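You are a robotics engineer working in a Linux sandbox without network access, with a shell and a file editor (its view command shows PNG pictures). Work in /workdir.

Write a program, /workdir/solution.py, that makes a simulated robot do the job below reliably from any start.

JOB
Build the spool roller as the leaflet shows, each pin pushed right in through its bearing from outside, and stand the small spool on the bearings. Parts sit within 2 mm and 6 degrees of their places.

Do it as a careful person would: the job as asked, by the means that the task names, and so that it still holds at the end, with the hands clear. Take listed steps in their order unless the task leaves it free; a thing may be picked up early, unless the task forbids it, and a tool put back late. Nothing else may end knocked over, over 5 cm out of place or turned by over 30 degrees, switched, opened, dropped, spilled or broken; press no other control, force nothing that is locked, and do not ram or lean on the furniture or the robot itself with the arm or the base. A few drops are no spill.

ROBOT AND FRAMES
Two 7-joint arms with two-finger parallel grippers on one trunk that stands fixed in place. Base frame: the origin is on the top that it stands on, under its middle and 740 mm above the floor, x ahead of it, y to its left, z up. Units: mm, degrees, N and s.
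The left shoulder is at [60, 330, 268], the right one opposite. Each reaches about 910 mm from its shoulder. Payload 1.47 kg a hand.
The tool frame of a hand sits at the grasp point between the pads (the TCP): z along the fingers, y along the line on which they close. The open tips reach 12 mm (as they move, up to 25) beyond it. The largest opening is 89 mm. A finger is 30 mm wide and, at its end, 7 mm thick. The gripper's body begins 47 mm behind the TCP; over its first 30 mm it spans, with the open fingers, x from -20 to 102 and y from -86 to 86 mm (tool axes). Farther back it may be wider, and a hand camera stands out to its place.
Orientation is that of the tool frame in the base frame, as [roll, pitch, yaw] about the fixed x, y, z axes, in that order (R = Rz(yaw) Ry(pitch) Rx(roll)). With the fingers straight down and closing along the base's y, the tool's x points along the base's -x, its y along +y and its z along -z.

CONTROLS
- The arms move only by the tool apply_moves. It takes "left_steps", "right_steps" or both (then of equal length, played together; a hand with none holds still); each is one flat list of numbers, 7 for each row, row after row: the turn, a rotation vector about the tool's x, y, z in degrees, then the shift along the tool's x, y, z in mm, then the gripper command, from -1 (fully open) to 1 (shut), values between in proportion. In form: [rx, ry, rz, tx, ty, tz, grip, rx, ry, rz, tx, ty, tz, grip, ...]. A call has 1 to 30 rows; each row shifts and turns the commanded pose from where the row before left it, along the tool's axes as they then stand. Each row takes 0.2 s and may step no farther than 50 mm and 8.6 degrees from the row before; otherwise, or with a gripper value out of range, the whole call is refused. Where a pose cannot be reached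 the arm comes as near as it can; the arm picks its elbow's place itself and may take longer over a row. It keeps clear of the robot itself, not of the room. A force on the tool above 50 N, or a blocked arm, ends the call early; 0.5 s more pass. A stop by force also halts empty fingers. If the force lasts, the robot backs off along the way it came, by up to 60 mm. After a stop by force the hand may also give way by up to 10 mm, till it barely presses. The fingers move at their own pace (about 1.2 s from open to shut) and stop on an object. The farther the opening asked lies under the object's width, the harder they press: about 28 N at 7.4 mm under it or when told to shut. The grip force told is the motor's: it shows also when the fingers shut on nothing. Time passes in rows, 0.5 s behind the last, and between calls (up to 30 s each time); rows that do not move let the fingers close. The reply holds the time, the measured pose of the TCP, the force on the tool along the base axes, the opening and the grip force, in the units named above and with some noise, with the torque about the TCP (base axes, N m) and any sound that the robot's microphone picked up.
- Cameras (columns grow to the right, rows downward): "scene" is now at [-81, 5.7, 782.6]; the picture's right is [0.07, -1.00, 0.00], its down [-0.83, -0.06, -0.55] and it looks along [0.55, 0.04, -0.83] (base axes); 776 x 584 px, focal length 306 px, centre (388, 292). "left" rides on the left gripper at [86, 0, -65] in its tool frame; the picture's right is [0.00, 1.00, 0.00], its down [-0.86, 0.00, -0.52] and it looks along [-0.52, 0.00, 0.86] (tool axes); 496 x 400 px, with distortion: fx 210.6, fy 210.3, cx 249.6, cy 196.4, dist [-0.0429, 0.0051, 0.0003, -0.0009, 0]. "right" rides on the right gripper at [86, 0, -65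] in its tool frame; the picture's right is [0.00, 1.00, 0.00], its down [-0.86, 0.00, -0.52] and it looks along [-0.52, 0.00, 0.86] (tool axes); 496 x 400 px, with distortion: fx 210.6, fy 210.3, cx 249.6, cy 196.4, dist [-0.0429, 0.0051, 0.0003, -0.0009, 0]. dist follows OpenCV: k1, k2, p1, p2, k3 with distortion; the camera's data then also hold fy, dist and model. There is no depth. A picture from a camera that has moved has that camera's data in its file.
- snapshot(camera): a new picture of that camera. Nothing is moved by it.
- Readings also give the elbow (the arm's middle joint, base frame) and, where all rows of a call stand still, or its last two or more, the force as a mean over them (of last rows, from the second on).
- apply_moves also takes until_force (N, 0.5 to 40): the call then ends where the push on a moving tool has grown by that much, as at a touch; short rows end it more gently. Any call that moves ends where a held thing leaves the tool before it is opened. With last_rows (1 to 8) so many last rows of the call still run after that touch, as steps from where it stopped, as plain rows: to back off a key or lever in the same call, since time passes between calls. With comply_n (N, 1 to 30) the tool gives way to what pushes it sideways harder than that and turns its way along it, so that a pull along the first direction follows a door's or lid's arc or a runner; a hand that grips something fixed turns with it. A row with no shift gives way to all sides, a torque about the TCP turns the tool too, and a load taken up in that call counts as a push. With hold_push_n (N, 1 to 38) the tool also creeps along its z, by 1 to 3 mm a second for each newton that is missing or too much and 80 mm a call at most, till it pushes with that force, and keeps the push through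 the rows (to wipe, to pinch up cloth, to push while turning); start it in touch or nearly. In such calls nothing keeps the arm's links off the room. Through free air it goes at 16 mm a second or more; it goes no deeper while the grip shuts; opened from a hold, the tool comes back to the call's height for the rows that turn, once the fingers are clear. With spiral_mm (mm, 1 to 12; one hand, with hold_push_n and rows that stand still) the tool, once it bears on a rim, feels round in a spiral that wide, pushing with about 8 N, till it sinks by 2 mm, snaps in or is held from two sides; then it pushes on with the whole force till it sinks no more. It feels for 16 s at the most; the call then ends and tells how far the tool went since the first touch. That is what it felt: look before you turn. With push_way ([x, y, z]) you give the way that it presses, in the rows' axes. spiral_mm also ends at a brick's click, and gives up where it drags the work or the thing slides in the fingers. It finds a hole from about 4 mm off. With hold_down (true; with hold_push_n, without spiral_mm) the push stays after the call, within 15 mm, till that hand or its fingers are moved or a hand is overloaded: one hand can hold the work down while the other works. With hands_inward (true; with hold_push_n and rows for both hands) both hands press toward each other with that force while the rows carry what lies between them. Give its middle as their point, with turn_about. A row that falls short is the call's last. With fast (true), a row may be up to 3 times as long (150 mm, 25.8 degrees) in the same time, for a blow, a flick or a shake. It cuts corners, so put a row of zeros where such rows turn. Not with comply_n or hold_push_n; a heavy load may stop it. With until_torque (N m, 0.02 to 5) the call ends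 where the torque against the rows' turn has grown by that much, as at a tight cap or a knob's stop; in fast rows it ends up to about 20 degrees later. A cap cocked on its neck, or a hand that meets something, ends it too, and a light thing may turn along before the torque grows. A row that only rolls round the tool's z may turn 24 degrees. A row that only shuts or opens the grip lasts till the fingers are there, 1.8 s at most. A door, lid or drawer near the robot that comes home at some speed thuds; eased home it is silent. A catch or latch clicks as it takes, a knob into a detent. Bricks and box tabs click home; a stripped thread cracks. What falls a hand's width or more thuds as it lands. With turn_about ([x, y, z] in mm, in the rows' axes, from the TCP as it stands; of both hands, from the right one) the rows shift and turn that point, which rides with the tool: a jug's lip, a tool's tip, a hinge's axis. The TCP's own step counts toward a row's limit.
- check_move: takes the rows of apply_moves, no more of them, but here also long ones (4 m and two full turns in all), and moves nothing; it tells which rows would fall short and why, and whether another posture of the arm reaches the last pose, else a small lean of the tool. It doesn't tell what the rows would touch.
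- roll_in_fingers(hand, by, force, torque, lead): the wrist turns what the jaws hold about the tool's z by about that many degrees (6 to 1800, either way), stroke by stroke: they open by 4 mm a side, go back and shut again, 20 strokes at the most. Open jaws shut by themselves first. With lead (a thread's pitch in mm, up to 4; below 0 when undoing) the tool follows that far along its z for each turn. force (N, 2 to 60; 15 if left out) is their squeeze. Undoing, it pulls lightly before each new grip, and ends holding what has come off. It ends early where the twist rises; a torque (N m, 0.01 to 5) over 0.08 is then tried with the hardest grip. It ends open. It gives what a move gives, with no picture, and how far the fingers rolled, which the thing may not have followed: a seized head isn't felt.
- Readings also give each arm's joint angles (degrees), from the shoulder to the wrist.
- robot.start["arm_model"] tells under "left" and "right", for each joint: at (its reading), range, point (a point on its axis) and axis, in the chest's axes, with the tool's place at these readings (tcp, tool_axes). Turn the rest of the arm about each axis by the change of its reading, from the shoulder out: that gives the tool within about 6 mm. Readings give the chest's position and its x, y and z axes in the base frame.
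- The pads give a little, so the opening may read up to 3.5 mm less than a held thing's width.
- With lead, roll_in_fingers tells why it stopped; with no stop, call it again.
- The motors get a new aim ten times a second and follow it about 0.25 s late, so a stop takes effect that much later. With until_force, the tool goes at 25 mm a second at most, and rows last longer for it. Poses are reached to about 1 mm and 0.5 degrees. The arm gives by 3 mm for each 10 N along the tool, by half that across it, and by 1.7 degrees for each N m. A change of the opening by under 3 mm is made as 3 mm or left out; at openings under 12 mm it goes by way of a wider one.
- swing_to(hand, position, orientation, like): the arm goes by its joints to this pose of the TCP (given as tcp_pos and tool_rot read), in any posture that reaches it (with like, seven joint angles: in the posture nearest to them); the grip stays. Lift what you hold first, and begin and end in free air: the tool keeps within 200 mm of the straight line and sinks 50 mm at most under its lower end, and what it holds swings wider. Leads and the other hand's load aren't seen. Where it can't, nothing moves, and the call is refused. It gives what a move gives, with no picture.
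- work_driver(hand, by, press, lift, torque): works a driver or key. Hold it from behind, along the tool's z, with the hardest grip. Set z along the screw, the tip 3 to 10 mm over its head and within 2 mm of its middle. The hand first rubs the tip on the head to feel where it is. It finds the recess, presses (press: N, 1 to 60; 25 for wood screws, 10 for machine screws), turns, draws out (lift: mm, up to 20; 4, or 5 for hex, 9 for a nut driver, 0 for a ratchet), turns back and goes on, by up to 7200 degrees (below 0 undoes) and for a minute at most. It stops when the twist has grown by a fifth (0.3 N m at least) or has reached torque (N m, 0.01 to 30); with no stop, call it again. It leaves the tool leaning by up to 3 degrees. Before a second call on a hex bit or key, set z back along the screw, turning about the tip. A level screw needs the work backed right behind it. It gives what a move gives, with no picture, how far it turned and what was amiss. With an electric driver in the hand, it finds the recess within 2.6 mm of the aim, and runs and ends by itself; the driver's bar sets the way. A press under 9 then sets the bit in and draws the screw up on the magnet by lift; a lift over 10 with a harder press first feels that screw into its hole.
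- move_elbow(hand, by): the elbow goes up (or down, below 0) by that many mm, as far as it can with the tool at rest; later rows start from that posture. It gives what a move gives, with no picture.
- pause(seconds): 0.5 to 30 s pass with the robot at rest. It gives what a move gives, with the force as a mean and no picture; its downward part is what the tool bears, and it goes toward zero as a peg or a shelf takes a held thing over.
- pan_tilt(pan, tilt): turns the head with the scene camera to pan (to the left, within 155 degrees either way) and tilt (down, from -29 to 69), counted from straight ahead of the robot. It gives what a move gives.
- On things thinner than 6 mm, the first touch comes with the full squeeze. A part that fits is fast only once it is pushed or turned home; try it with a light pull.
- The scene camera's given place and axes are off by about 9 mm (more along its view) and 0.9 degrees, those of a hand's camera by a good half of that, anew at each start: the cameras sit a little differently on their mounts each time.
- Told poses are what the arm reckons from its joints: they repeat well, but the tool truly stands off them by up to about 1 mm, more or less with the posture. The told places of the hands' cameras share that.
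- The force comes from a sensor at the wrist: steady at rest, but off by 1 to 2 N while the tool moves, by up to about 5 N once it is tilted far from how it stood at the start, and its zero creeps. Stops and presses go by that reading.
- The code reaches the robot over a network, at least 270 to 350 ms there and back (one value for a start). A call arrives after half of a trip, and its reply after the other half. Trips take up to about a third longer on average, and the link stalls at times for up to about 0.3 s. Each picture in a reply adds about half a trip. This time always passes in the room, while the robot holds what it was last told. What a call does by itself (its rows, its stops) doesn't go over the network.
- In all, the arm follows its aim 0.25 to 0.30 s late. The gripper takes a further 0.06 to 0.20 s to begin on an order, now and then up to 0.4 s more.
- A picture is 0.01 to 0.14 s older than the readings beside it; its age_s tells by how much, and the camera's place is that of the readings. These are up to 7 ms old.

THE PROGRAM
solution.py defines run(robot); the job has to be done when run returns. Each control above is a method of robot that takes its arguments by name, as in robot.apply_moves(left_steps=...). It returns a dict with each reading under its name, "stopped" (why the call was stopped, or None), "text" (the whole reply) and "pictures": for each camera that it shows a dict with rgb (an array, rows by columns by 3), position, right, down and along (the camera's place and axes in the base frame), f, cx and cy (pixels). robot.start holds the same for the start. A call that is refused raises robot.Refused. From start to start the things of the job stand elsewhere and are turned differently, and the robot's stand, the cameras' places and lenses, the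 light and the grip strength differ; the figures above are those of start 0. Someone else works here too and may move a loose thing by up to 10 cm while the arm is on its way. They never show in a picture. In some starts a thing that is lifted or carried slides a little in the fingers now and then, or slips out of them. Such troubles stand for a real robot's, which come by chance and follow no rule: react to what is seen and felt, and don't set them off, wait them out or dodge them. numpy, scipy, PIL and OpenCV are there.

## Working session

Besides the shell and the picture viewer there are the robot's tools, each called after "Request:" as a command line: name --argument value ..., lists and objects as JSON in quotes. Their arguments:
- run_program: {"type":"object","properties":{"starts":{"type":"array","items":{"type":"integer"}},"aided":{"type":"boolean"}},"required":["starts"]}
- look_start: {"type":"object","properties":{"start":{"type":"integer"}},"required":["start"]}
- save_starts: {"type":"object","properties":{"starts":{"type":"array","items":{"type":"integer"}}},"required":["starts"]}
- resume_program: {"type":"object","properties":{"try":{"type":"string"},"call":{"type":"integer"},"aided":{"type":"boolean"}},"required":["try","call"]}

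Start 0 reads:
time_s: 0.0
left_tcp_pos: [386.0, 67.9, 310.7]
left_tool_rot: [-180.0, 0.0, -180.0]
left_ft_force: [0.0, 0.0, 0.0]
left_torque: [0.0, 0.0, 0.0]
left_opening: 88.8
left_gripper_force: 0.1
left_joint angles: [34.1, -11.9, 4.3, 115.9, 0.9, 75.9, -142.0]
left_elbow: [49.9, 332.0, 565.8]
right_tcp_pos: [665.2, -330.4, 216.2]
right_tool_rot: [180.0, 0.0, -180.0]
right_ft_force: [0.0, 0.0, 0.0]
right_torque: [0.0, 0.0, 0.0]
right_opening: 88.8
right_gripper_force: 0.1
right_joint angles: [-38.1, 38.7, 55.0, 80.9, -31.8, 76.6, -161.8]
right_elbow: [249.2, -424.0, 478.0]
chest position: [-0.3, 0.2, 268.0]
chest axes: [[1.0, 0.0, 0.0], [0.0, 1.0, 0.0], [0.0, 0.0, 1.0]]
head pan, tilt: [4.2, 56.5]
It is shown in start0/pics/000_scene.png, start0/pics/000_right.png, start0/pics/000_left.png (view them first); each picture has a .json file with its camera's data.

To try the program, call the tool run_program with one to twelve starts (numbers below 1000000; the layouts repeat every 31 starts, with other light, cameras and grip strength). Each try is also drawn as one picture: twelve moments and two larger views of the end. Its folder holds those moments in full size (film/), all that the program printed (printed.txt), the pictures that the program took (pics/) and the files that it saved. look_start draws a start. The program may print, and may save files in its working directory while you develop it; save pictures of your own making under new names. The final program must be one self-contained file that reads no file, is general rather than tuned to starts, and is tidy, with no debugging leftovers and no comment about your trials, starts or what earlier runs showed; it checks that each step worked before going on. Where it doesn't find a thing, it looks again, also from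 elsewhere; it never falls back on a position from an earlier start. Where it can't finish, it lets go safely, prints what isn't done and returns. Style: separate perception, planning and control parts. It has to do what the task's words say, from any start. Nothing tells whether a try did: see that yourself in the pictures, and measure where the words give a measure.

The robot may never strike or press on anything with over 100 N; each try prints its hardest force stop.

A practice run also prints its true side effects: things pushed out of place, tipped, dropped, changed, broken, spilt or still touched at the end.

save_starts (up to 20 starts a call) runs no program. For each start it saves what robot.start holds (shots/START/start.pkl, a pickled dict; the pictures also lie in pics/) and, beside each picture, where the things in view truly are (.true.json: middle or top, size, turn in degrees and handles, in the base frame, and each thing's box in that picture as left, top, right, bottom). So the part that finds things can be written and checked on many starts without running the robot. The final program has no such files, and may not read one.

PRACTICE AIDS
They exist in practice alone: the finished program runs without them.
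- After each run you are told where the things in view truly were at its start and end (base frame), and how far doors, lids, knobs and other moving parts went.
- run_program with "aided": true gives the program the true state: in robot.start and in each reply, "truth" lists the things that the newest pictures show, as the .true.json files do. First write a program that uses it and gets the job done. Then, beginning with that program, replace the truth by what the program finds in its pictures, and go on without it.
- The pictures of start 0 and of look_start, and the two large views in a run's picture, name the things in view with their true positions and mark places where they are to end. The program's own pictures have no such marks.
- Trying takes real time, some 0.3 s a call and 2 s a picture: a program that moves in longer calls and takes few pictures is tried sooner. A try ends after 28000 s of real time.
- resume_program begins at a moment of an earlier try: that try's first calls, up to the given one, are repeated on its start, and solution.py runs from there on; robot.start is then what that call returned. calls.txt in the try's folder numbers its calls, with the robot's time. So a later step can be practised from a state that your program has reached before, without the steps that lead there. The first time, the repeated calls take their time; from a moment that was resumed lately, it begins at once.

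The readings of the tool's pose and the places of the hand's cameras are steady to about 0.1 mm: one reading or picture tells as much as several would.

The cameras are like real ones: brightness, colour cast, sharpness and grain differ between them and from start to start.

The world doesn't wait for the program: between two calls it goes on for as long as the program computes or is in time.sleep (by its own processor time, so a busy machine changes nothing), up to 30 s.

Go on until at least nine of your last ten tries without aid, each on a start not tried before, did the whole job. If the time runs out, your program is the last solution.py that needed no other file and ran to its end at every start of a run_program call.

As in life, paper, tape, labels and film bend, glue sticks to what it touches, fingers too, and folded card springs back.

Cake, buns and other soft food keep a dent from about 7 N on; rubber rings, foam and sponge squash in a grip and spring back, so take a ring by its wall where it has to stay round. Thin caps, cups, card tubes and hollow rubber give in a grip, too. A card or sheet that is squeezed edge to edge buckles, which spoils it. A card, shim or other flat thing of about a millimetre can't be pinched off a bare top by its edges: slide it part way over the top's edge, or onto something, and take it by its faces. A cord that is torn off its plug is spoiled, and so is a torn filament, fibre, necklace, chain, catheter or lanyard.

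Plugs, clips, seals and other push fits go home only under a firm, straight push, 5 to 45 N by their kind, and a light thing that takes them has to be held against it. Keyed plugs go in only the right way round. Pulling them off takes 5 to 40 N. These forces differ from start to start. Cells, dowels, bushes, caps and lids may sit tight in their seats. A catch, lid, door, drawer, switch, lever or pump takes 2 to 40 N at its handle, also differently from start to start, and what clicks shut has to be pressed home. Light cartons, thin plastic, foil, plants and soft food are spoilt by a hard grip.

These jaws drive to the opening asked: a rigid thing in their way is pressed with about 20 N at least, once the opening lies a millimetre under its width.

```bash
cd /workdir; ls -laR . | head -50; cat start0/pics/*.json
```

```text
.:
total 16
drwxr-xr-x  4 agent agent 4096 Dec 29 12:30 .
drwxr-xr-x 22 root  root  4096 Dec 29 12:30 ..
drwxr-xr-x  2 agent agent 4096 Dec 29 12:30 pics
drwxr-xr-x  3 agent agent 4096 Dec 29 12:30 start0

./pics:
total 8
drwxr-xr-x 2 agent agent 4096 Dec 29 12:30 .
drwxr-xr-x 4 agent agent 4096 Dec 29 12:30 ..

./start0:
total 12
drwxr-xr-x 3 agent agent 4096 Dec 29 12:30 .
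drwxr-xr-x 4 agent agent 4096 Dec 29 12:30 ..
drwxr-xr-x 2 agent agent 4096 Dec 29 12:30 pics

./start0/pics:
total 1464
drwxr-xr-x 2 agent agent   4096 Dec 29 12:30 .
drwxr-xr-x 3 agent agent   4096 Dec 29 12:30 ..
-rw-r--r-- 1 agent agent    271 Jan  1  1970 000_left.json
-rw-r--r-- 1 agent agent 342755 Jan  1  1970 000_left.png
-rw-r--r-- 1 agent agent    269 Jan  1  1970 000_right.json
-rw-r--r-- 1 agent agent 348111 Jan  1  1970 000_right.png
-rw-r--r-- 1 agent agent    192 Jan  1  1970 000_scene.json
-rw-r--r-- 1 agent agent 783797 Jan  1  1970 000_scene.png
{"position": [300.0, 68.3, 375.3], "right": [-0.0007, 1.0, -0.0006], "down": [0.8557, 0.001, 0.5175], "along": [0.5175, -0.0001, -0.8557], "f": 210.6, "cx": 249.6, "cy": 196.4, "fy": 210.3, "dist": [-0.0429, 0.0051, 0.0003, -0.0009, 0], "model": "radial", "age_s": 0.042}{"position": [579.2, -330.7, 281.2], "right": [-0.0004, 1.0, -0.0], "down": [0.8556, 0.0004, 0.5176], "along": [0.5176, 0.0002, -0.8556], "f": 210.6, "cx": 249.6, "cy": 196.4, "fy": 210.3, "dist": [-0.0429, 0.0051, 0.0003, -0.0009, 0], "model": "radial", "age_s": 0.03}{"position": [-81.0, 5.7, 782.6], "right": [0.0731, -0.9973, 0.0], "down": [-0.8321, -0.061, -0.5513], "along": [0.5499, 0.0403, -0.8343], "f": 306.1, "cx": 388.0, "cy": 292.0, "age_s": 0.031}
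```

View /workdir/start0/pics/000_scene.png

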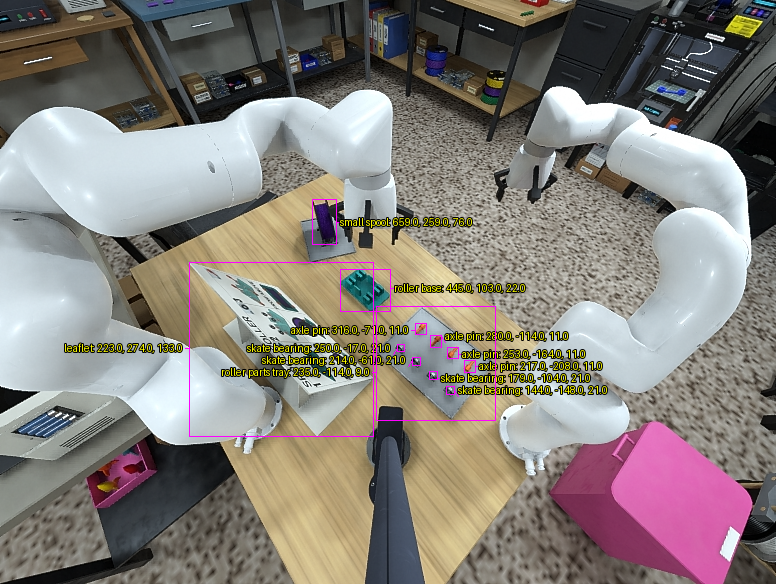

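View /workdir/start0/pics/000_left.png

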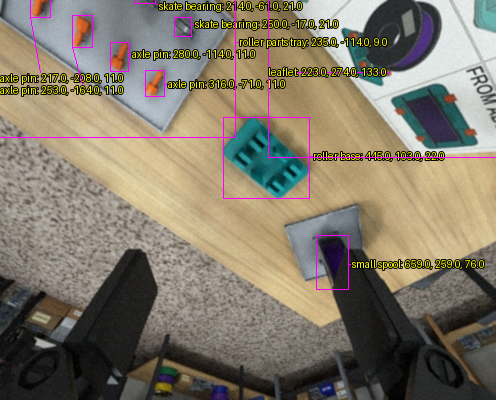

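View /workdir/start0/pics/000_right.png

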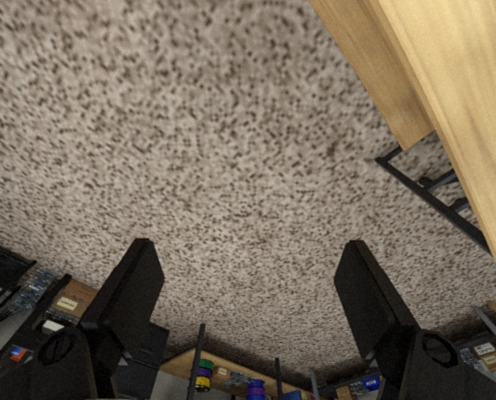

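Request:
save_starts --starts '[0,1,2,3,4,5,6,7,8,9,10,11,12,13,14,15,16,17,18,19]'

```text
shots/0: start.pkl, pics/000_scene.true.json, pics/000_right.true.json, pics/000_left.true.json
shots/1: start.pkl, pics/000_scene.true.json, pics/000_right.true.json, pics/000_left.true.json
shots/2: start.pkl, pics/000_scene.true.json, pics/000_right.true.json, pics/000_left.true.json
shots/3: start.pkl, pics/000_scene.true.json, pics/000_right.true.json, pics/000_left.true.json
shots/4: start.pkl, pics/000_scene.true.json, pics/000_right.true.json, pics/000_left.true.json
shots/5: start.pkl, pics/000_scene.true.json, pics/000_right.true.json, pics/000_left.true.json
shots/6: start.pkl, pics/000_scene.true.json, pics/000_right.true.json, pics/000_left.true.json
shots/7: start.pkl, pics/000_scene.true.json, pics/000_right.true.json, pics/000_left.true.json
shots/8: start.pkl, pics/000_scene.true.json, pics/000_right.true.json, pics/000_left.true.json
shots/9: start.pkl, pics/000_scene.true.json, pics/000_right.true.json, pics/000_left.true.json
shots/10: start.pkl, pics/000_scene.true.json, pics/000_right.true.json, pics/000_left.true.json
shots/11: start.pkl, pics/000_scene.true.json, pics/000_right.true.json, pics/000_left.true.json
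shots/12: start.pkl, pics/000_scene.true.json, pics/000_right.true.json, pics/000_left.true.json
shots/13: start.pkl, pics/000_scene.true.json, pics/000_right.true.json, pics/000_left.true.json
shots/14: start.pkl, pics/000_scene.true.json, pics/000_right.true.json, pics/000_left.true.json
shots/15: start.pkl, pics/000_scene.true.json, pics/000_right.true.json, pics/000_left.true.json
shots/16: start.pkl, pics/000_scene.true.json, pics/000_right.true.json, pics/000_left.true.json
shots/17: start.pkl, pics/000_scene.true.json, pics/000_right.true.json, pics/000_left.true.json
shots/18: start.pkl, pics/000_scene.true.json, pics/000_right.true.json, pics/000_left.true.json
shots/19: start.pkl, pics/000_scene.true.json, pics/000_right.true.json, pics/000_left.true.json
```

Request:
look_start --start 1

```text
time_s: 0.0
left_tcp_pos: [386.8, 62.9, 330.3]
left_tool_rot: [180.0, 0.0, 180.0]
left_ft_force: [0.0, 0.0, 0.0]
left_torque: [0.0, 0.0, 0.0]
left_opening: 88.9
left_gripper_force: 0.1
left_joint angles: [34.5, -11.2, 4.3, 112.0, 0.9, 79.1, -141.5]
left_elbow: [53.0, 329.9, 566.1]
right_tcp_pos: [665.4, -330.1, 216.2]
right_tool_rot: [-180.0, 0.1, -180.0]
right_ft_force: [0.0, 0.0, 0.0]
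right_torque: [0.0, 0.0, 0.0]
right_opening: 88.9
right_gripper_force: 0.1
right_joint angles: [-38.1, 38.7, 55.0, 80.9, -31.8, 76.6, -161.8]
right_elbow: [249.1, -424.0, 477.9]
chest position: [0.1, 0.0, 268.0]
chest axes: [[1.0, 0.0, 0.0], [0.0, 1.0, 0.0], [0.0, 0.0, 1.0]]
head pan, tilt: [-1.7, 56.9]
pictures: runs/002_start1/pics/000_scene.png, runs/002_start1/pics/000_right.png, runs/002_start1/pics/000_left.png
```

```bash
cd /workdir; ls -R shots/0; cat shots/0/pics/000_scene.true.json; echo; cat shots/0/pics/000_left.true.json; python3 -c "
import pickle
d=pickle.load(open('shots/0/start.pkl','rb'))
for k,v in d.items():
    if k!='pictures': print(k,repr(v))
print({k:{a:(b if a!='rgb' else b.shape) for a,b in v.items()} for k,v in d['pictures'].items()})
"; nproc; free -g; python3 -V; pip list 2>/dev/null
```

```text
shots/0:
pics
start.pkl

shots/0/pics:
000_left.json
000_left.png
000_left.true.json
000_right.json
000_right.png
000_right.true.json
000_scene.json
000_scene.png
000_scene.true.json
{"time_s": 0.0, "things": [{"name": "roller base", "centre": [445.0, 103.0, 22.0], "size": [150.0, 86.0, 44.0], "yaw": 48.0, "tilt": 0, "foot_top_z": [0.0, 44.0], "box": [340, 269, 390, 311]}, {"name": "skate bearing", "centre": [144.0, -148.0, 21.0], "size": [22.0, 22.0, 7.0], "yaw": 51.0, "tilt": 90, "foot_top_z": [10.0, 32.0], "box": [446, 386, 454, 394]}, {"name": "axle pin", "centre": [217.0, -208.0, 11.0], "size": [15.0, 15.0, 38.0], "yaw": 51.0, "tilt": 90, "foot_top_z": [4.0, 19.0], "box": [464, 360, 475, 372]}, {"name": "skate bearing", "centre": [179.0, -104.0, 21.0], "size": [22.0, 22.0, 7.0], "yaw": 51.0, "tilt": 90, "foot_top_z": [10.0, 32.0], "box": [429, 371, 437, 379]}, {"name": "axle pin", "centre": [253.0, -164.0, 11.0], "size": [15.0, 15.0, 38.0], "yaw":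 51.0, "tilt": 90, "foot_top_z": [4.0, 19.0], "box": [447, 347, 458, 358]}, {"name": "skate bearing", "centre": [214.0, -61.0, 21.0], "size": [22.0, 22.0, 7.0], "yaw": 51.0, "tilt": 90, "foot_top_z": [10.0, 32.0], "box": [412, 357, 420, 365]}, {"name": "axle pin", "centre": [280.0, -114.0, 11.0], "size": [15.0, 15.0, 38.0], "yaw": 51.0, "tilt": 90, "foot_top_z": [4.0, 19.0], "box": [430, 335, 441, 347]}, {"name": "skate bearing", "centre": [250.0, -17.0, 21.0], "size": [22.0, 22.0, 7.0], "yaw": 51.0, "tilt": 90, "foot_top_z": [10.0, 32.0], "box": [397, 344, 404, 351]}, {"name": "axle pin", "centre": [316.0, -71.0, 11.0], "size": [15.0, 15.0, 38.0], "yaw": 51.0, "tilt": 90, "foot_top_z": [4.0, 19.0], "box": [415, 323, 426, 334]}, {"name": "small spool", "centre": [659.0, 259.0, 76.0], "size": [140.0, 140.0, 46.0], "yaw": 21.0, "tilt": 90, "foot_top_z": [6.0, 146.0], "box": [312, 199, 336, 244]}, {"name": "leaflet", "centre": [223.0, 274.0, 133.0], "size": [420.0, 193.0, 265.0], "yaw": 51.0, "tilt": 0, "foot_top_z": [0.0, 265.0], "box": [189, 262, 373, 436]}, {"name": "roller parts tray", "centre": [235.0, -114.0, 9.0], "size": [260.0, 200.0, 19.0], "yaw": 51.0, "tilt": 0, "foot_top_z": [0.0, 19.0], "box": [376, 306, 495, 420]}]}
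{"time_s": 0.0, "things": [{"name": "roller base", "centre": [445.0, 103.0, 22.0], "size": [150.0, 86.0, 44.0], "yaw": 48.0, "tilt": 0, "foot_top_z": [0.0, 44.0], "box": [223, 117, 309, 198]}, {"name": "skate bearing", "centre": [144.0, -148.0, 21.0], "size": [22.0, 22.0, 7.0], "yaw": 51.0, "tilt": 90, "foot_top_z": [10.0, 32.0]}, {"name": "axle pin", "centre": [217.0, -208.0, 11.0], "size": [15.0, 15.0, 38.0], "yaw": 51.0, "tilt": 90, "foot_top_z": [4.0, 19.0], "box": [30, -11, 50, 17]}, {"name": "skate bearing", "centre": [179.0, -104.0, 21.0], "size": [22.0, 22.0, 7.0], "yaw": 51.0, "tilt": 90, "foot_top_z": [10.0, 32.0]}, {"name": "axle pin", "centre": [253.0, -164.0, 11.0], "size": [15.0, 15.0, 38.0], "yaw": 51.0, "tilt": 90, "foot_top_z": [4.0, 19.0], "box": [72, 15, 92, 47]}, {"name": "skate bearing", "centre": [214.0, -61.0, 21.0], "size": [22.0, 22.0, 7.0], "yaw": 51.0, "tilt": 90, "foot_top_z": [10.0, 32.0], "box": [134, -15, 155, 3]}, {"name": "axle pin", "centre": [280.0, -114.0, 11.0], "size": [15.0, 15.0, 38.0], "yaw": 51.0, "tilt": 90, "foot_top_z": [4.0, 19.0], "box": [110, 42, 128, 71]}, {"name": "skate bearing", "centre": [250.0, -17.0, 21.0], "size": [22.0, 22.0, 7.0], "yaw": 51.0, "tilt": 90, "foot_top_z": [10.0, 32.0], "box": [174, 17, 191, 36]}, {"name": "axle pin", "centre": [316.0, -71.0, 11.0], "size": [15.0, 15.0, 38.0], "yaw": 51.0, "tilt": 90, "foot_top_z": [4.0, 19.0], "box": [145, 70, 164, 96]}, {"name": "small spool", "centre": [659.0, 259.0, 76.0], "size": [140.0, 140.0, 46.0], "yaw": 21.0, "tilt": 90, "foot_top_z": [6.0, 146.0], "box": [316, 235, 348, 289]}, {"name": "leaflet", "centre": [223.0, 274.0, 133.0], "size": [420.0, 193.0, 265.0], "yaw": 51.0, "tilt": 0, "foot_top_z": [0.0, 265.0], "box": [268, -16, 511, 157]}, {"name": "roller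 parts tray", "centre": [235.0, -114.0, 9.0], "size": [260.0, 200.0, 19.0], "yaw": 51.0, "tilt": 0, "foot_top_z": [0.0, 19.0], "box": [-8, -16, 235, 137]}]}stopped None
text 'time_s: 0.0\nleft_tcp_pos: [386.0, 67.9, 310.7]\nleft_tool_rot: [-180.0, 0.0, -180.0]\nleft_ft_force: [0.0, 0.0, 0.0]\nleft_torque: [0.0, 0.0, 0.0]\nleft_opening: 88.8\nleft_gripper_force: 0.1\nleft_joint angles: [34.1, -11.9, 4.3, 115.9, 0.9, 75.9, -142.0]\nleft_elbow: [49.9, 332.0, 565.8]\nright_tcp_pos: [665.2, -330.4, 216.2]\nright_tool_rot: [180.0, 0.0, -180.0]\nright_ft_force: [0.0, 0.0, 0.0]\nright_torque: [0.0, 0.0, 0.0]\nright_opening: 88.8\nright_gripper_force: 0.1\nright_joint angles: [-38.1, 38.7, 55.0, 80.9, -31.8, 76.6, -161.8]\nright_elbow: [249.2, -424.0, 478.0]\nchest position: [-0.3, 0.2, 268.0]\nchest axes: [[1.0, 0.0, 0.0], [0.0, 1.0, 0.0], [0.0, 0.0, 1.0]]\nhead pan, tilt: [4.2, 56.5]'
time_s 0.0
left_tcp_pos [386.0, 67.9, 310.7]
left_tool_rot [-180.0, 0.0, -180.0]
left_ft_force [0.0, 0.0, 0.0]
left_torque [0.0, 0.0, 0.0]
left_opening 88.8
left_gripper_force 0.1
left_joint angles [34.1, -11.9, 4.3, 115.9, 0.9, 75.9, -142.0]
left_elbow [49.9, 332.0, 565.8]
right_tcp_pos [665.2, -330.4, 216.2]
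right_tool_rot [180.0, 0.0, -180.0]
right_ft_force [0.0, 0.0, 0.0]
right_torque [0.0, 0.0, 0.0]
right_opening 88.8
right_gripper_force 0.1
right_joint angles [-38.1, 38.7, 55.0, 80.9, -31.8, 76.6, -161.8]
right_elbow [249.2, -424.0, 478.0]
chest position [-0.3, 0.2, 268.0]
chest axes [[1.0, 0.0, 0.0], [0.0, 1.0, 0.0], [0.0, 0.0, 1.0]]
head pan, tilt [4.2, 56.5]
arm_model {'left': {'at': [34.07, -11.91, 4.27, 115.93, 0.9, 75.9, -141.95], 'range': [[-175.0, 175.0], [-116.0, 118.0], [-175.0, 175.0], [-3.0, 181.0], [-175.0, 175.0], [-95.0, 178.0], [-175.0, 175.0]], 'point': [[60.0, 330.0, 0.0], [60.0, 330.0, 0.0], [9.9, 363.9, 286.7], [50.2, 331.9, 297.5], [326.0, 114.7, 289.5], [326.0, 114.7, 289.5], [385.9, 67.9, 192.6]], 'axis': [[0.0, 0.0, -1.0], [0.5602, 0.8284, 0.0], [0.1709, -0.1156, -0.9785], [0.6189, 0.7853, 0.0153], [-0.7642, 0.5975, 0.2429], [0.616, 0.7878, 0.0001], [-0.0007, 0.0004, 1.0]], 'slides': [False, False, False, False, False, False, False], 'tcp': [386.0, 67.8, 42.8], 'tool_axes': [[-1.0, -0.0004, -0.0007], [-0.0004, 1.0, -0.0004], [0.0007, -0.0004, -1.0]]}, 'right': {'at': [-38.11, 38.68, 55.03, 80.94, -31.75, 76.62, -161.83], 'range': [[-175.0, 175.0], [-116.0, 118.0], [-175.0, 175.0], [-3.0, 181.0], [-175.0, 175.0], [-95.0, 178.0], [-175.0, 175.0]], 'point': [[60.0, -330.0, 0.0], [60.0, -330.0, 0.0], [204.1, -443.0, 228.8], [249.1, -423.6, 210.0], [592.9, -353.8, 195.0], [592.9, -353.8, 195.0], [665.2, -330.0, 98.1]], 'axis': [[0.0, 0.0, 1.0], [0.6171, 0.7869, 0.0], [0.4918, -0.3857, 0.7806], [-0.1497, 0.8457, 0.5122], [0.9245, 0.3034, -0.2307], [-0.3117, 0.9502, 0.0001], [0.0005, 0.0003, -1.0]], 'slides': [False, False, False, False, False, False, False], 'tcp': [665.3, -330.0, -51.7], 'tool_axes': [[-1.0, 0.0001, -0.0005], [0.0001, 1.0, 0.0003], [0.0005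, 0.0003, -1.0]]}}
{'scene': {'position': array([-81. ,   5.7, 782.6]), 'right': array([ 0.0731, -0.9973,  0.    ]), 'down': array([-0.8321, -0.061 , -0.5513]), 'along': array([ 0.5499,  0.0403, -0.8343]), 'f': 306.1, 'cx': 388.0, 'cy': 292.0, 'age_s': 0.031, 'rgb': (584, 776, 3)}, 'right': {'position': array([ 579.2, -330.7,  281.2]), 'right': array([-4.e-04,  1.e+00, -0.e+00]), 'down': array([8.556e-01, 4.000e-04, 5.176e-01]), 'along': array([ 5.176e-01,  2.000e-04, -8.556e-01]), 'f': 210.6, 'cx': 249.6, 'cy': 196.4, 'fy': 210.3, 'dist': array([-0.0429,  0.0051,  0.0003, -0.0009,  0.    ]), 'model': 'radial', 'age_s': 0.03, 'rgb': (400, 496, 3)}, 'left': {'position': array([300. ,  68.3, 375.3]), 'right': array([-7.e-04,  1.e+00, -6.e-04]), 'down': array([0.8557, 0.001 , 0.5175]), 'along': array([ 5.175e-01, -1.000e-04, -8.557e-01]), 'f': 210.6, 'cx': 249.6, 'cy': 196.4, 'fy': 210.3, 'dist': array([-0.0429,  0.0051,  0.0003, -0.0009,  0.    ]), 'model': 'radial', 'age_s': 0.042, 'rgb': (400, 496, 3)}}
2
               total        used        free      shared  buff/cache   available
Mem:               3           0           3           0           0           3
Swap:              0           0           0
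Python 3.13.15
```

View /workdir/runs/002_start1/pics/000_scene.png

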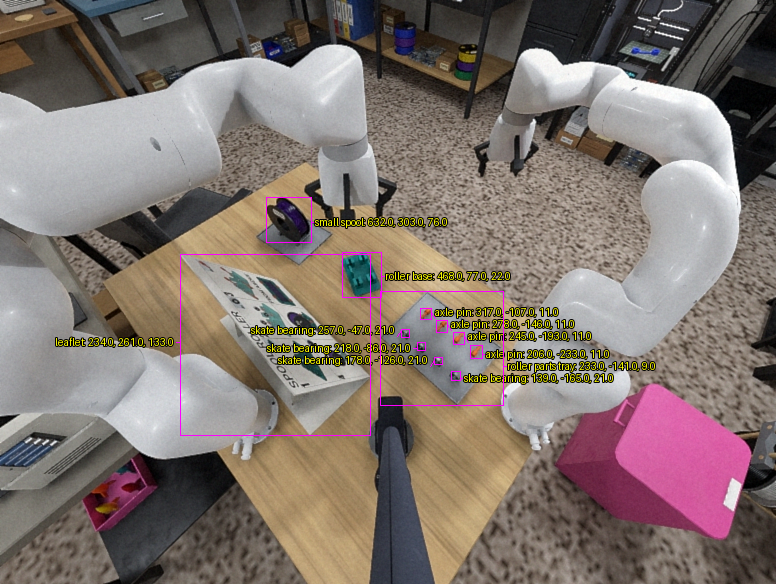

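Request:
save_starts --starts '[20,21,22,23,24,25,26,27,28,29,30]'

```text
shots/20: start.pkl, pics/000_scene.true.json, pics/000_right.true.json, pics/000_left.true.json
shots/21: start.pkl, pics/000_scene.true.json, pics/000_right.true.json, pics/000_left.true.json
shots/22: start.pkl, pics/000_scene.true.json, pics/000_right.true.json, pics/000_left.true.json
shots/23: start.pkl, pics/000_scene.true.json, pics/000_right.true.json, pics/000_left.true.json
shots/24: start.pkl, pics/000_scene.true.json, pics/000_right.true.json, pics/000_left.true.json
shots/25: start.pkl, pics/000_scene.true.json, pics/000_right.true.json, pics/000_left.true.json
shots/26: start.pkl, pics/000_scene.true.json, pics/000_right.true.json, pics/000_left.true.json
shots/27: start.pkl, pics/000_scene.true.json, pics/000_right.true.json, pics/000_left.true.json
shots/28: start.pkl, pics/000_scene.true.json, pics/000_right.true.json, pics/000_left.true.json
shots/29: start.pkl, pics/000_scene.true.json, pics/000_right.true.json, pics/000_left.true.json
shots/30: start.pkl, pics/000_scene.true.json, pics/000_right.true.json, pics/000_left.true.json
```

```bash
cd /workdir; cat > tab.py <<'E'
import json,pickle,glob
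for s in range(31):
    try: t=json.load(open(f'shots/{s}/pics/000_scene.true.json'))['things']
    except: continue
    d=pickle.load(open(f'shots/{s}/start.pkl','rb'))
    o=[]
    for n in ['roller base','small spool','leaflet','roller parts tray']:
        for x in t:
            if x['name']==n: o.append(f"{n[-5:]} {x['centre']} y{x['yaw']} {x['size'] if s<3 else ''}")
    print(s,' | '.join(o), len(t), d['left_tcp_pos'],d['right_tcp_pos'])
E
python3 tab.py
```

```text
0  base [445.0, 103.0, 22.0] y48.0 [150.0, 86.0, 44.0] | spool [659.0, 259.0, 76.0] y21.0 [140.0, 140.0, 46.0] | aflet [223.0, 274.0, 133.0] y51.0 [420.0, 193.0, 265.0] |  tray [235.0, -114.0, 9.0] y51.0 [260.0, 200.0, 19.0] 12 [386.0, 67.9, 310.7] [665.2, -330.4, 216.2]
1  base [468.0, 77.0, 22.0] y19.0 [150.0, 86.0, 44.0] | spool [632.0, 303.0, 76.0] y53.0 [140.0, 140.0, 46.0] | aflet [234.0, 261.0, 133.0] y43.0 [420.0, 193.0, 265.0] |  tray [233.0, -141.0, 9.0] y45.0 [260.0, 200.0, 19.0] 12 [386.8, 62.9, 330.3] [665.4, -330.1, 216.2]
2  base [499.0, 46.0, 22.0] y98.0 [150.0, 86.0, 44.0] | spool [452.0, 358.0, 76.0] y89.0 [140.0, 140.0, 46.0] | aflet [203.0, 36.0, 133.0] y95.0 [420.0, 193.0, 265.0] |  tray [458.0, -227.0, 9.0] y100.0 [260.0, 200.0, 19.0] 13 [462.0, 22.2, 283.8] [397.0, -357.5, 275.0]
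3  base [446.0, 80.0, 22.0] y87.0  | spool [483.0, 303.0, 76.0] y120.0  | aflet [217.0, 31.0, 133.0] y91.0  |  tray [451.0, -213.0, 9.0] y88.0  13 [454.8, 86.2, 266.7] [426.9, -272.1, 348.7]
4  base [494.0, 28.0, 22.0] y119.0  | spool [500.0, 346.0, 76.0] y64.0  | aflet [189.0, 26.0, 133.0] y83.0  |  tray [447.0, -217.0, 9.0] y93.0  12 [462.0, 25.3, 319.7] [349.1, -304.1, 340.5]
5  base [472.0, -70.0, 22.0] y87.0  | spool [474.0, 215.0, 76.0] y54.0  | aflet [181.0, -31.0, 133.0] y90.0  |  tray [449.0, -322.0, 9.0] y90.0  13 [460.1, -53.7, 222.3] [465.5, -454.6, 244.9]
6  base [443.0, 53.0, 22.0] y61.0  | spool [638.0, 256.0, 76.0] y59.0  | aflet [233.0, 262.0, 133.0] y46.0  |  tray [242.0, -111.0, 9.0] y46.0  13 [496.6, 108.6, 278.4] [548.8, -330.1, 278.3]
7  base [466.0, 51.0, 22.0] y88.0  | spool [491.0, 305.0, 76.0] y100.0  | aflet [209.0, 50.0, 133.0] y89.0  |  tray [448.0, -221.0, 9.0] y88.0  13 [462.4, 25.0, 310.7] [361.0, -290.3, 326.0]
8  base [472.0, 69.0, 22.0] y111.0  | spool [503.0, 298.0, 76.0] y61.0  | aflet [196.0, 25.0, 133.0] y91.0  |  tray [448.0, -198.0, 9.0] y85.0  13 [457.8, 70.2, 256.9] [375.6, -270.0, 313.3]
9  base [411.0, 70.0, 22.0] y68.0  | spool [661.0, 231.0, 76.0] y35.0  | aflet [274.0, 238.0, 133.0] y78.0  |  tray [241.0, -139.0, 9.0] y38.0  13 [462.7, 19.3, 292.4] [665.2, -330.2, 216.5]
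10  base [454.0, 76.0, 22.0] y75.0  | spool [607.0, 245.0, 76.0] y31.0  | aflet [254.0, 271.0, 133.0] y48.0  |  tray [249.0, -103.0, 9.0] y50.0  13 [375.8, 107.9, 314.3] [549.9, -330.6, 216.6]
11 spool [617.0, 252.0, 76.0] y67.0  | aflet [507.0, -38.0, 76.0] y136.0  |  tray [233.0, -141.0, 9.0] y45.0  12 [533.8, 17.2, 287.1] [349.2, -303.5, 340.8]
12  base [434.0, 93.0, 22.0] y81.0  | spool [640.0, 264.0, 76.0] y28.0  | aflet [236.0, 255.0, 133.0] y51.0  |  tray [238.0, -117.0, 9.0] y43.0  13 [458.4, 61.2, 221.5] [665.3, -330.1, 222.3]
13  base [518.0, -43.0, 22.0] y69.0  | spool [451.0, 266.0, 76.0] y119.0  | aflet [202.0, -45.0, 133.0] y94.0  |  tray [471.0, -315.0, 9.0] y77.0  13 [460.5, -44.4, 222.2] [258.2, -294.7, 267.6]
14  base [475.0, 36.0, 22.0] y49.0  | spool [631.0, 261.0, 76.0] y70.0  | aflet [219.0, 239.0, 133.0] y54.0  |  tray [237.0, -122.0, 9.0] y44.0  13 [386.6, 65.2, 306.2] [665.0, -330.6, 216.0]
15  base [479.0, 38.0, 22.0] y82.0  | spool [447.0, 357.0, 76.0] y86.0  | aflet [191.0, 28.0, 133.0] y90.0  |  tray [443.0, -212.0, 9.0] y94.0  13 [387.4, 57.2, 308.4] [416.9, -340.2, 257.7]
16  base [505.0, -25.0, 22.0] y59.0  | spool [459.0, 216.0, 76.0] y71.0  | aflet [180.0, -14.0, 133.0] y97.0  |  tray [437.0, -322.0, 9.0] y89.0  13 [509.5, -17.2, 244.8] [339.9, -314.0, 317.5]
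17  base [506.0, -23.0, 22.0] y93.0  | spool [492.0, 235.0, 76.0] y103.0  | aflet [204.0, -13.0, 133.0] y90.0  |  tray [460.0, -296.0, 9.0] y98.0  13 [390.1, 36.3, 336.7] [411.9, -435.8, 252.1]
18  base [490.0, 68.0, 22.0] y78.0  | spool [487.0, 324.0, 76.0] y65.0  | aflet [183.0, 38.0, 133.0] y96.0  |  tray [452.0, -204.0, 9.0] y86.0  13 [387.1, 61.2, 329.5] [665.0, -330.1, 216.2]
19  base [482.0, 66.0, 22.0] y110.0  | spool [485.0, 339.0, 76.0] y73.0  | aflet [181.0, 43.0, 133.0] y88.0  |  tray [446.0, -213.0, 9.0] y85.0  13 [526.8, 33.2, 300.0] [390.3, -247.3, 277.7]
20  base [512.0, -11.0, 22.0] y76.0  | spool [459.0, 255.0, 76.0] y97.0  | aflet [209.0, -46.0, 133.0] y98.0  |  tray [460.0, -307.0, 9.0] y85.0  13 [389.9, -35.7, 329.7] [385.5, -388.6, 343.9]
21  base [513.0, -58.0, 22.0] y69.0  | spool [462.0, 244.0, 76.0] y111.0  | aflet [194.0, -47.0, 133.0] y96.0  |  tray [446.0, -317.0, 9.0] y92.0  13 [462.8, 12.2, 280.7] [414.8, -488.7, 291.6]
22  base [445.0, -80.0, 22.0] y97.0  | spool [481.0, 258.0, 76.0] y68.0  | aflet [179.0, -23.0, 133.0] y92.0  |  tray [449.0, -323.0, 9.0] y90.0  13 [516.6, 11.5, 253.0] [231.4, -315.9, 333.8]
23  base [514.0, -28.0, 22.0] y56.0  | spool [480.0, 244.0, 76.0] y108.0  | aflet [196.0, -31.0, 133.0] y81.0  |  tray [451.0, -323.0, 9.0] y95.0  13 [390.0, -34.6, 275.2] [419.8, -407.4, 280.1]
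24  base [470.0, -21.0, 22.0] y73.0  | spool [447.0, 247.0, 76.0] y96.0  | aflet [202.0, -24.0, 133.0] y98.0  |  tray [455.0, -306.0, 9.0] y91.0  13 [389.9, 33.2, 280.3] [400.9, -403.2, 307.0]
25  base [517.0, 155.0, 22.0] y97.0  | spool [478.0, 419.0, 76.0] y114.0  | aflet [229.0, 141.0, 133.0] y92.0  |  tray [456.0, -117.0, 9.0] y86.0  13 [425.3, 182.8, 249.2] [394.0, -242.8, 293.0]
26  base [515.0, 77.0, 22.0] y101.0  | spool [457.0, 369.0, 76.0] y64.0  | aflet [209.0, 75.0, 133.0] y88.0  |  tray [463.0, -219.0, 9.0] y94.0  13 [380.3, 94.8, 346.6] [484.4, -432.6, 321.2]
27  base [473.0, 55.0, 22.0] y105.0  | spool [486.0, 354.0, 76.0] y92.0  | aflet [221.0, 39.0, 133.0] y83.0  |  tray [465.0, -208.0, 9.0] y90.0  13 [379.2, 98.4, 290.1] [387.4, -253.6, 311.4]
28  base [499.0, 85.0, 22.0] y99.0  | spool [479.0, 386.0, 76.0] y85.0  | aflet [246.0, 64.0, 133.0] y89.0  |  tray [465.0, -185.0, 9.0] y90.0  12 [385.2, 70.1, 333.1] [432.5, -266.8, 286.5]
29  base [410.0, 66.0, 22.0] y31.0  | spool [617.0, 227.0, 76.0] y18.0  | aflet [237.0, 235.0, 133.0] y59.0  |  tray [252.0, -126.0, 9.0] y38.0  13 [389.6, 40.9, 336.9] [665.3, -329.9, 216.3]
30  base [488.0, -36.0, 22.0] y102.0  | spool [458.0, 224.0, 76.0] y55.0  | aflet [201.0, -14.0, 133.0] y91.0  |  tray [463.0, -303.0, 9.0] y95.0  13 [462.9, -1.3, 266.2] [497.8, -434.1, 309.8]
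```

```bash
cd /workdir; python3 - <<'E'
import json,pickle,numpy as np,cv2
ims=[]
for s in [2,3,5,9,11,13]:
    d=pickle.load(open(f'shots/{s}/start.pkl','rb'))
    ims.append(d['pictures']['scene']['rgb'][60:500,80:700])
im=np.vstack([np.hstack(ims[i:i+2]) for i in (0,2,4)])
cv2.imwrite('pics/m.png',im[...,::-1])
for s in (2,11):
  for x in json.load(open(f'shots/{s}/pics/000_scene.true.json'))['things']: print(x)
E
```

```text
{'name': 'roller base', 'centre': [499.0, 46.0, 22.0], 'size': [150.0, 86.0, 44.0], 'yaw': 98.0, 'tilt': 0, 'foot_top_z': [0.0, 44.0], 'box': [356, 276, 411, 308]}
{'name': 'skate bearing', 'centre': [424.0, -319.0, 21.0], 'size': [22.0, 22.0, 7.0], 'yaw': 100.0, 'tilt': 90, 'foot_top_z': [10.0, 32.0], 'box': [514, 313, 524, 319]}
{'name': 'axle pin', 'centre': [517.0, -302.0, 11.0], 'size': [15.0, 15.0, 38.0], 'yaw': 100.0, 'tilt': 90, 'foot_top_z': [4.0, 19.0], 'box': [502, 284, 511, 297]}
{'name': 'skate bearing', 'centre': [414.0, -264.0, 21.0], 'size': [22.0, 22.0, 7.0], 'yaw': 100.0, 'tilt': 90, 'foot_top_z': [10.0, 32.0], 'box': [494, 315, 503, 321]}
{'name': 'axle pin', 'centre': [507.0, -247.0, 11.0], 'size': [15.0, 15.0, 38.0], 'yaw': 100.0, 'tilt': 90, 'foot_top_z': [4.0, 19.0], 'box': [484, 287, 491, 299]}
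{'name': 'skate bearing', 'centre': [404.0, -209.0, 21.0], 'size': [22.0, 22.0, 7.0], 'yaw': 100.0, 'tilt': 90, 'foot_top_z': [10.0, 32.0], 'box': [474, 318, 483, 324]}
{'name': 'axle pin', 'centre': [487.0, -194.0, 11.0], 'size': [15.0, 15.0, 38.0], 'yaw': 100.0, 'tilt': 90, 'foot_top_z': [4.0, 19.0], 'box': [464, 291, 471, 303]}
{'name': 'skate bearing', 'centre': [394.0, -154.0, 21.0], 'size': [22.0, 22.0, 7.0], 'yaw': 100.0, 'tilt': 90, 'foot_top_z': [10.0, 32.0], 'box': [453, 321, 462, 327]}
{'name': 'axle pin', 'centre': [477.0, -138.0, 11.0], 'size': [15.0, 15.0, 38.0], 'yaw': 100.0, 'tilt': 90, 'foot_top_z': [4.0, 19.0], 'box': [445, 293, 452, 306]}
{'name': 'small spool', 'centre': [452.0, 358.0, 76.0], 'size': [140.0, 140.0, 46.0], 'yaw': 89.0, 'tilt': 90, 'foot_top_z': [6.0, 146.0], 'box': [232, 264, 292, 310]}
{'name': 'roller parts tray', 'centre': [458.0, -227.0, 9.0], 'size': [260.0, 200.0, 19.0], 'yaw': 100.0, 'tilt': 0, 'foot_top_z': [0.0, 19.0], 'box': [428, 274, 541, 347]}
{'name': 'leaflet', 'centre': [203.0, 36.0, 133.0], 'size': [420.0, 193.0, 265.0], 'yaw': 95.0, 'tilt': 0, 'foot_top_z': [0.0, 265.0], 'box': [250, 353, 507, 445]}
{'name': 'small spool tray', 'centre': [452.0, 358.0, 8.0], 'size': [200.0, 160.0, 15.0], 'yaw': 89.0, 'tilt': 0, 'foot_top_z': [0.0, 15.0], 'box': [225, 281, 312, 331]}
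{'name': 'skate bearing', 'centre': [139.0, -165.0, 21.0], 'size': [22.0, 22.0, 7.0], 'yaw': 45.0, 'tilt': 90, 'foot_top_z': [10.0, 32.0], 'box': [458, 379, 466, 388]}
{'name': 'axle pin', 'centre': [206.0, -233.0, 11.0], 'size': [15.0, 15.0, 38.0], 'yaw': 45.0, 'tilt': 90, 'foot_top_z': [4.0, 19.0], 'box': [477, 356, 489, 368]}
{'name': 'skate bearing', 'centre': [178.0, -126.0, 21.0], 'size': [22.0, 22.0, 7.0], 'yaw': 45.0, 'tilt': 90, 'foot_top_z': [10.0, 32.0], 'box': [442, 363, 449, 371]}
{'name': 'axle pin', 'centre': [245.0, -193.0, 11.0], 'size': [15.0, 15.0, 38.0], 'yaw': 45.0, 'tilt': 90, 'foot_top_z': [4.0, 19.0], 'box': [462, 341, 473, 353]}
{'name': 'skate bearing', 'centre': [218.0, -86.0, 21.0], 'size': [22.0, 22.0, 7.0], 'yaw': 45.0, 'tilt': 90, 'foot_top_z': [10.0, 32.0], 'box': [427, 348, 434, 356]}
{'name': 'axle pin', 'centre': [278.0, -146.0, 11.0], 'size': [15.0, 15.0, 38.0], 'yaw': 45.0, 'tilt': 90, 'foot_top_z': [4.0, 19.0], 'box': [445, 329, 457, 339]}
{'name': 'skate bearing', 'centre': [257.0, -47.0, 21.0], 'size': [22.0, 22.0, 7.0], 'yaw': 45.0, 'tilt': 90, 'foot_top_z': [10.0, 32.0], 'box': [412, 334, 419, 342]}
{'name': 'axle pin', 'centre': [318.0, -107.0, 11.0], 'size': [15.0, 15.0, 38.0], 'yaw': 45.0, 'tilt': 90, 'foot_top_z': [4.0, 19.0], 'box': [431, 316, 442, 326]}
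{'name': 'small spool', 'centre': [617.0, 252.0, 76.0], 'size': [140.0, 140.0, 46.0], 'yaw': 67.0, 'tilt': 90, 'foot_top_z': [6.0, 146.0], 'box': [307, 206, 351, 247]}
{'name': 'leaflet', 'centre': [507.0, -38.0, 76.0], 'size': [420.0, 193.0, 265.0], 'yaw': 136.0, 'tilt': 99, 'foot_top_z': [-40.0, 192.0], 'box': [332, 180, 482, 335]}
{'name': 'small spool tray', 'centre': [617.0, 252.0, 8.0], 'size': [200.0, 160.0, 15.0], 'yaw': 67.0, 'tilt': 0, 'foot_top_z': [0.0, 15.0], 'box': [296, 230, 355, 264]}
{'name': 'roller parts tray', 'centre': [233.0, -141.0, 9.0], 'size': [260.0, 200.0, 19.0], 'yaw': 45.0, 'tilt': 0, 'foot_top_z': [0.0, 19.0], 'box': [392, 300, 510, 412]}
```

View /workdir/pics/m.png

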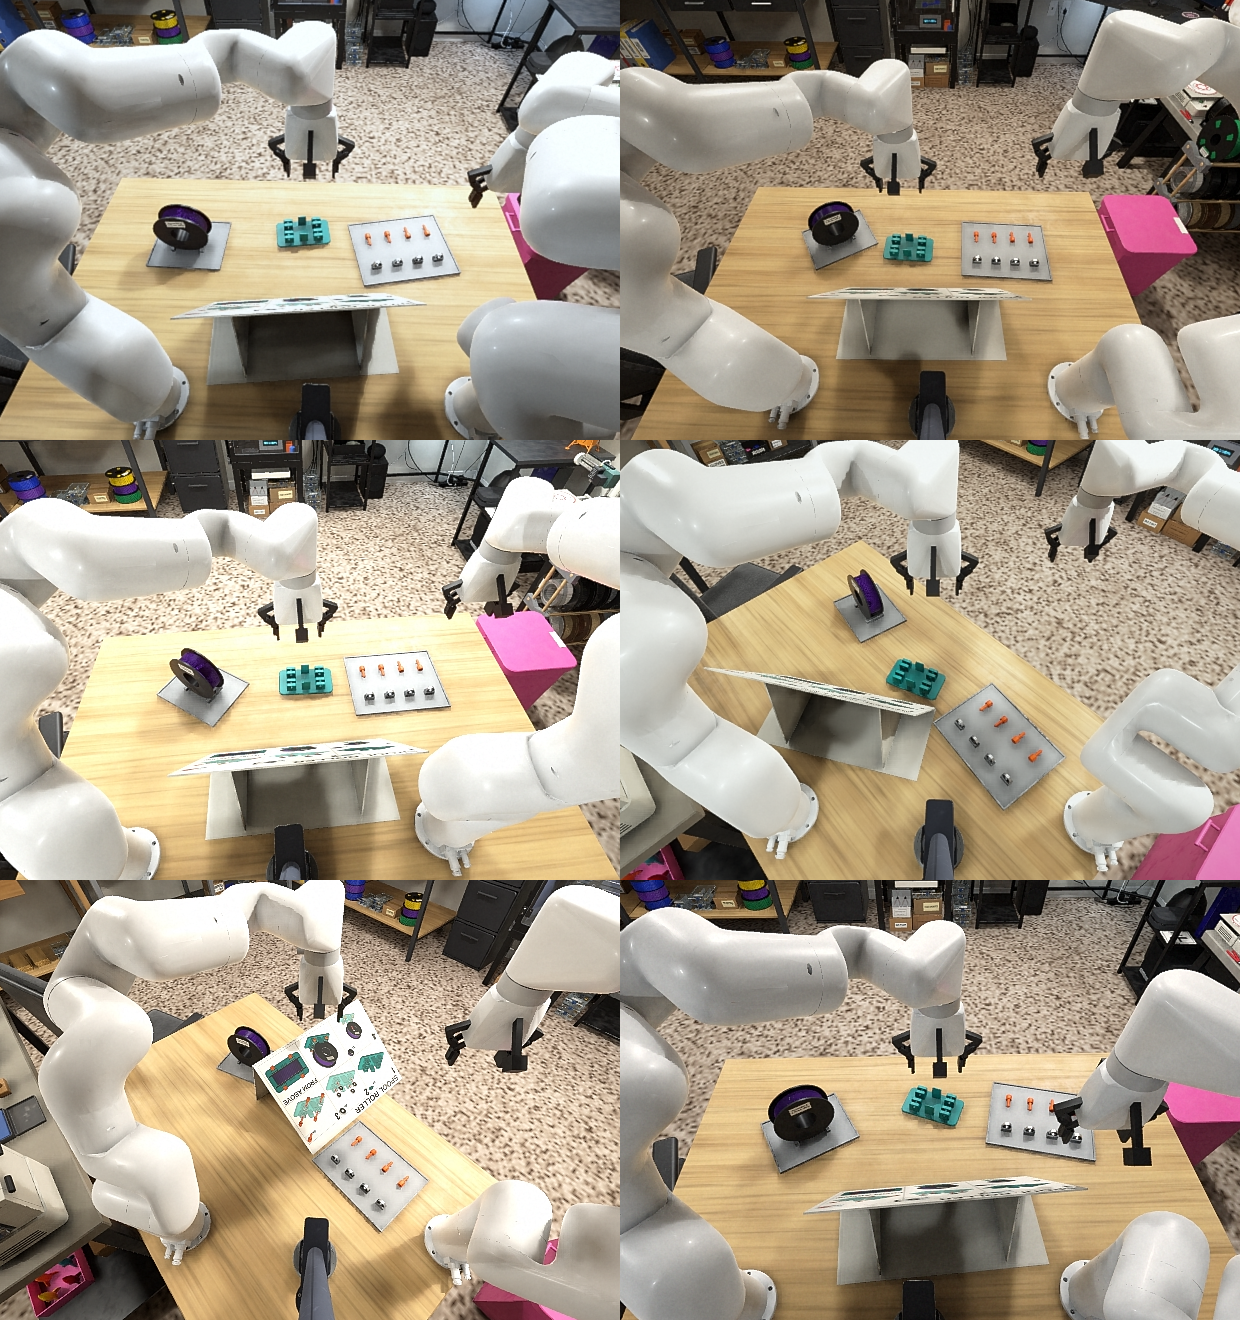

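```bash
cd /workdir; python3 - <<'E'
import json,pickle,numpy as np,cv2
d=pickle.load(open(f'shots/11/start.pkl','rb'))
a=cv2.resize(d['pictures']['left']['rgb'][::-1,::-1],None,fx=2.5,fy=2.5,interpolation=cv2.INTER_CUBIC)
cv2.imwrite('pics/m.png',a[...,::-1])
E
```

```text
(no output)
```

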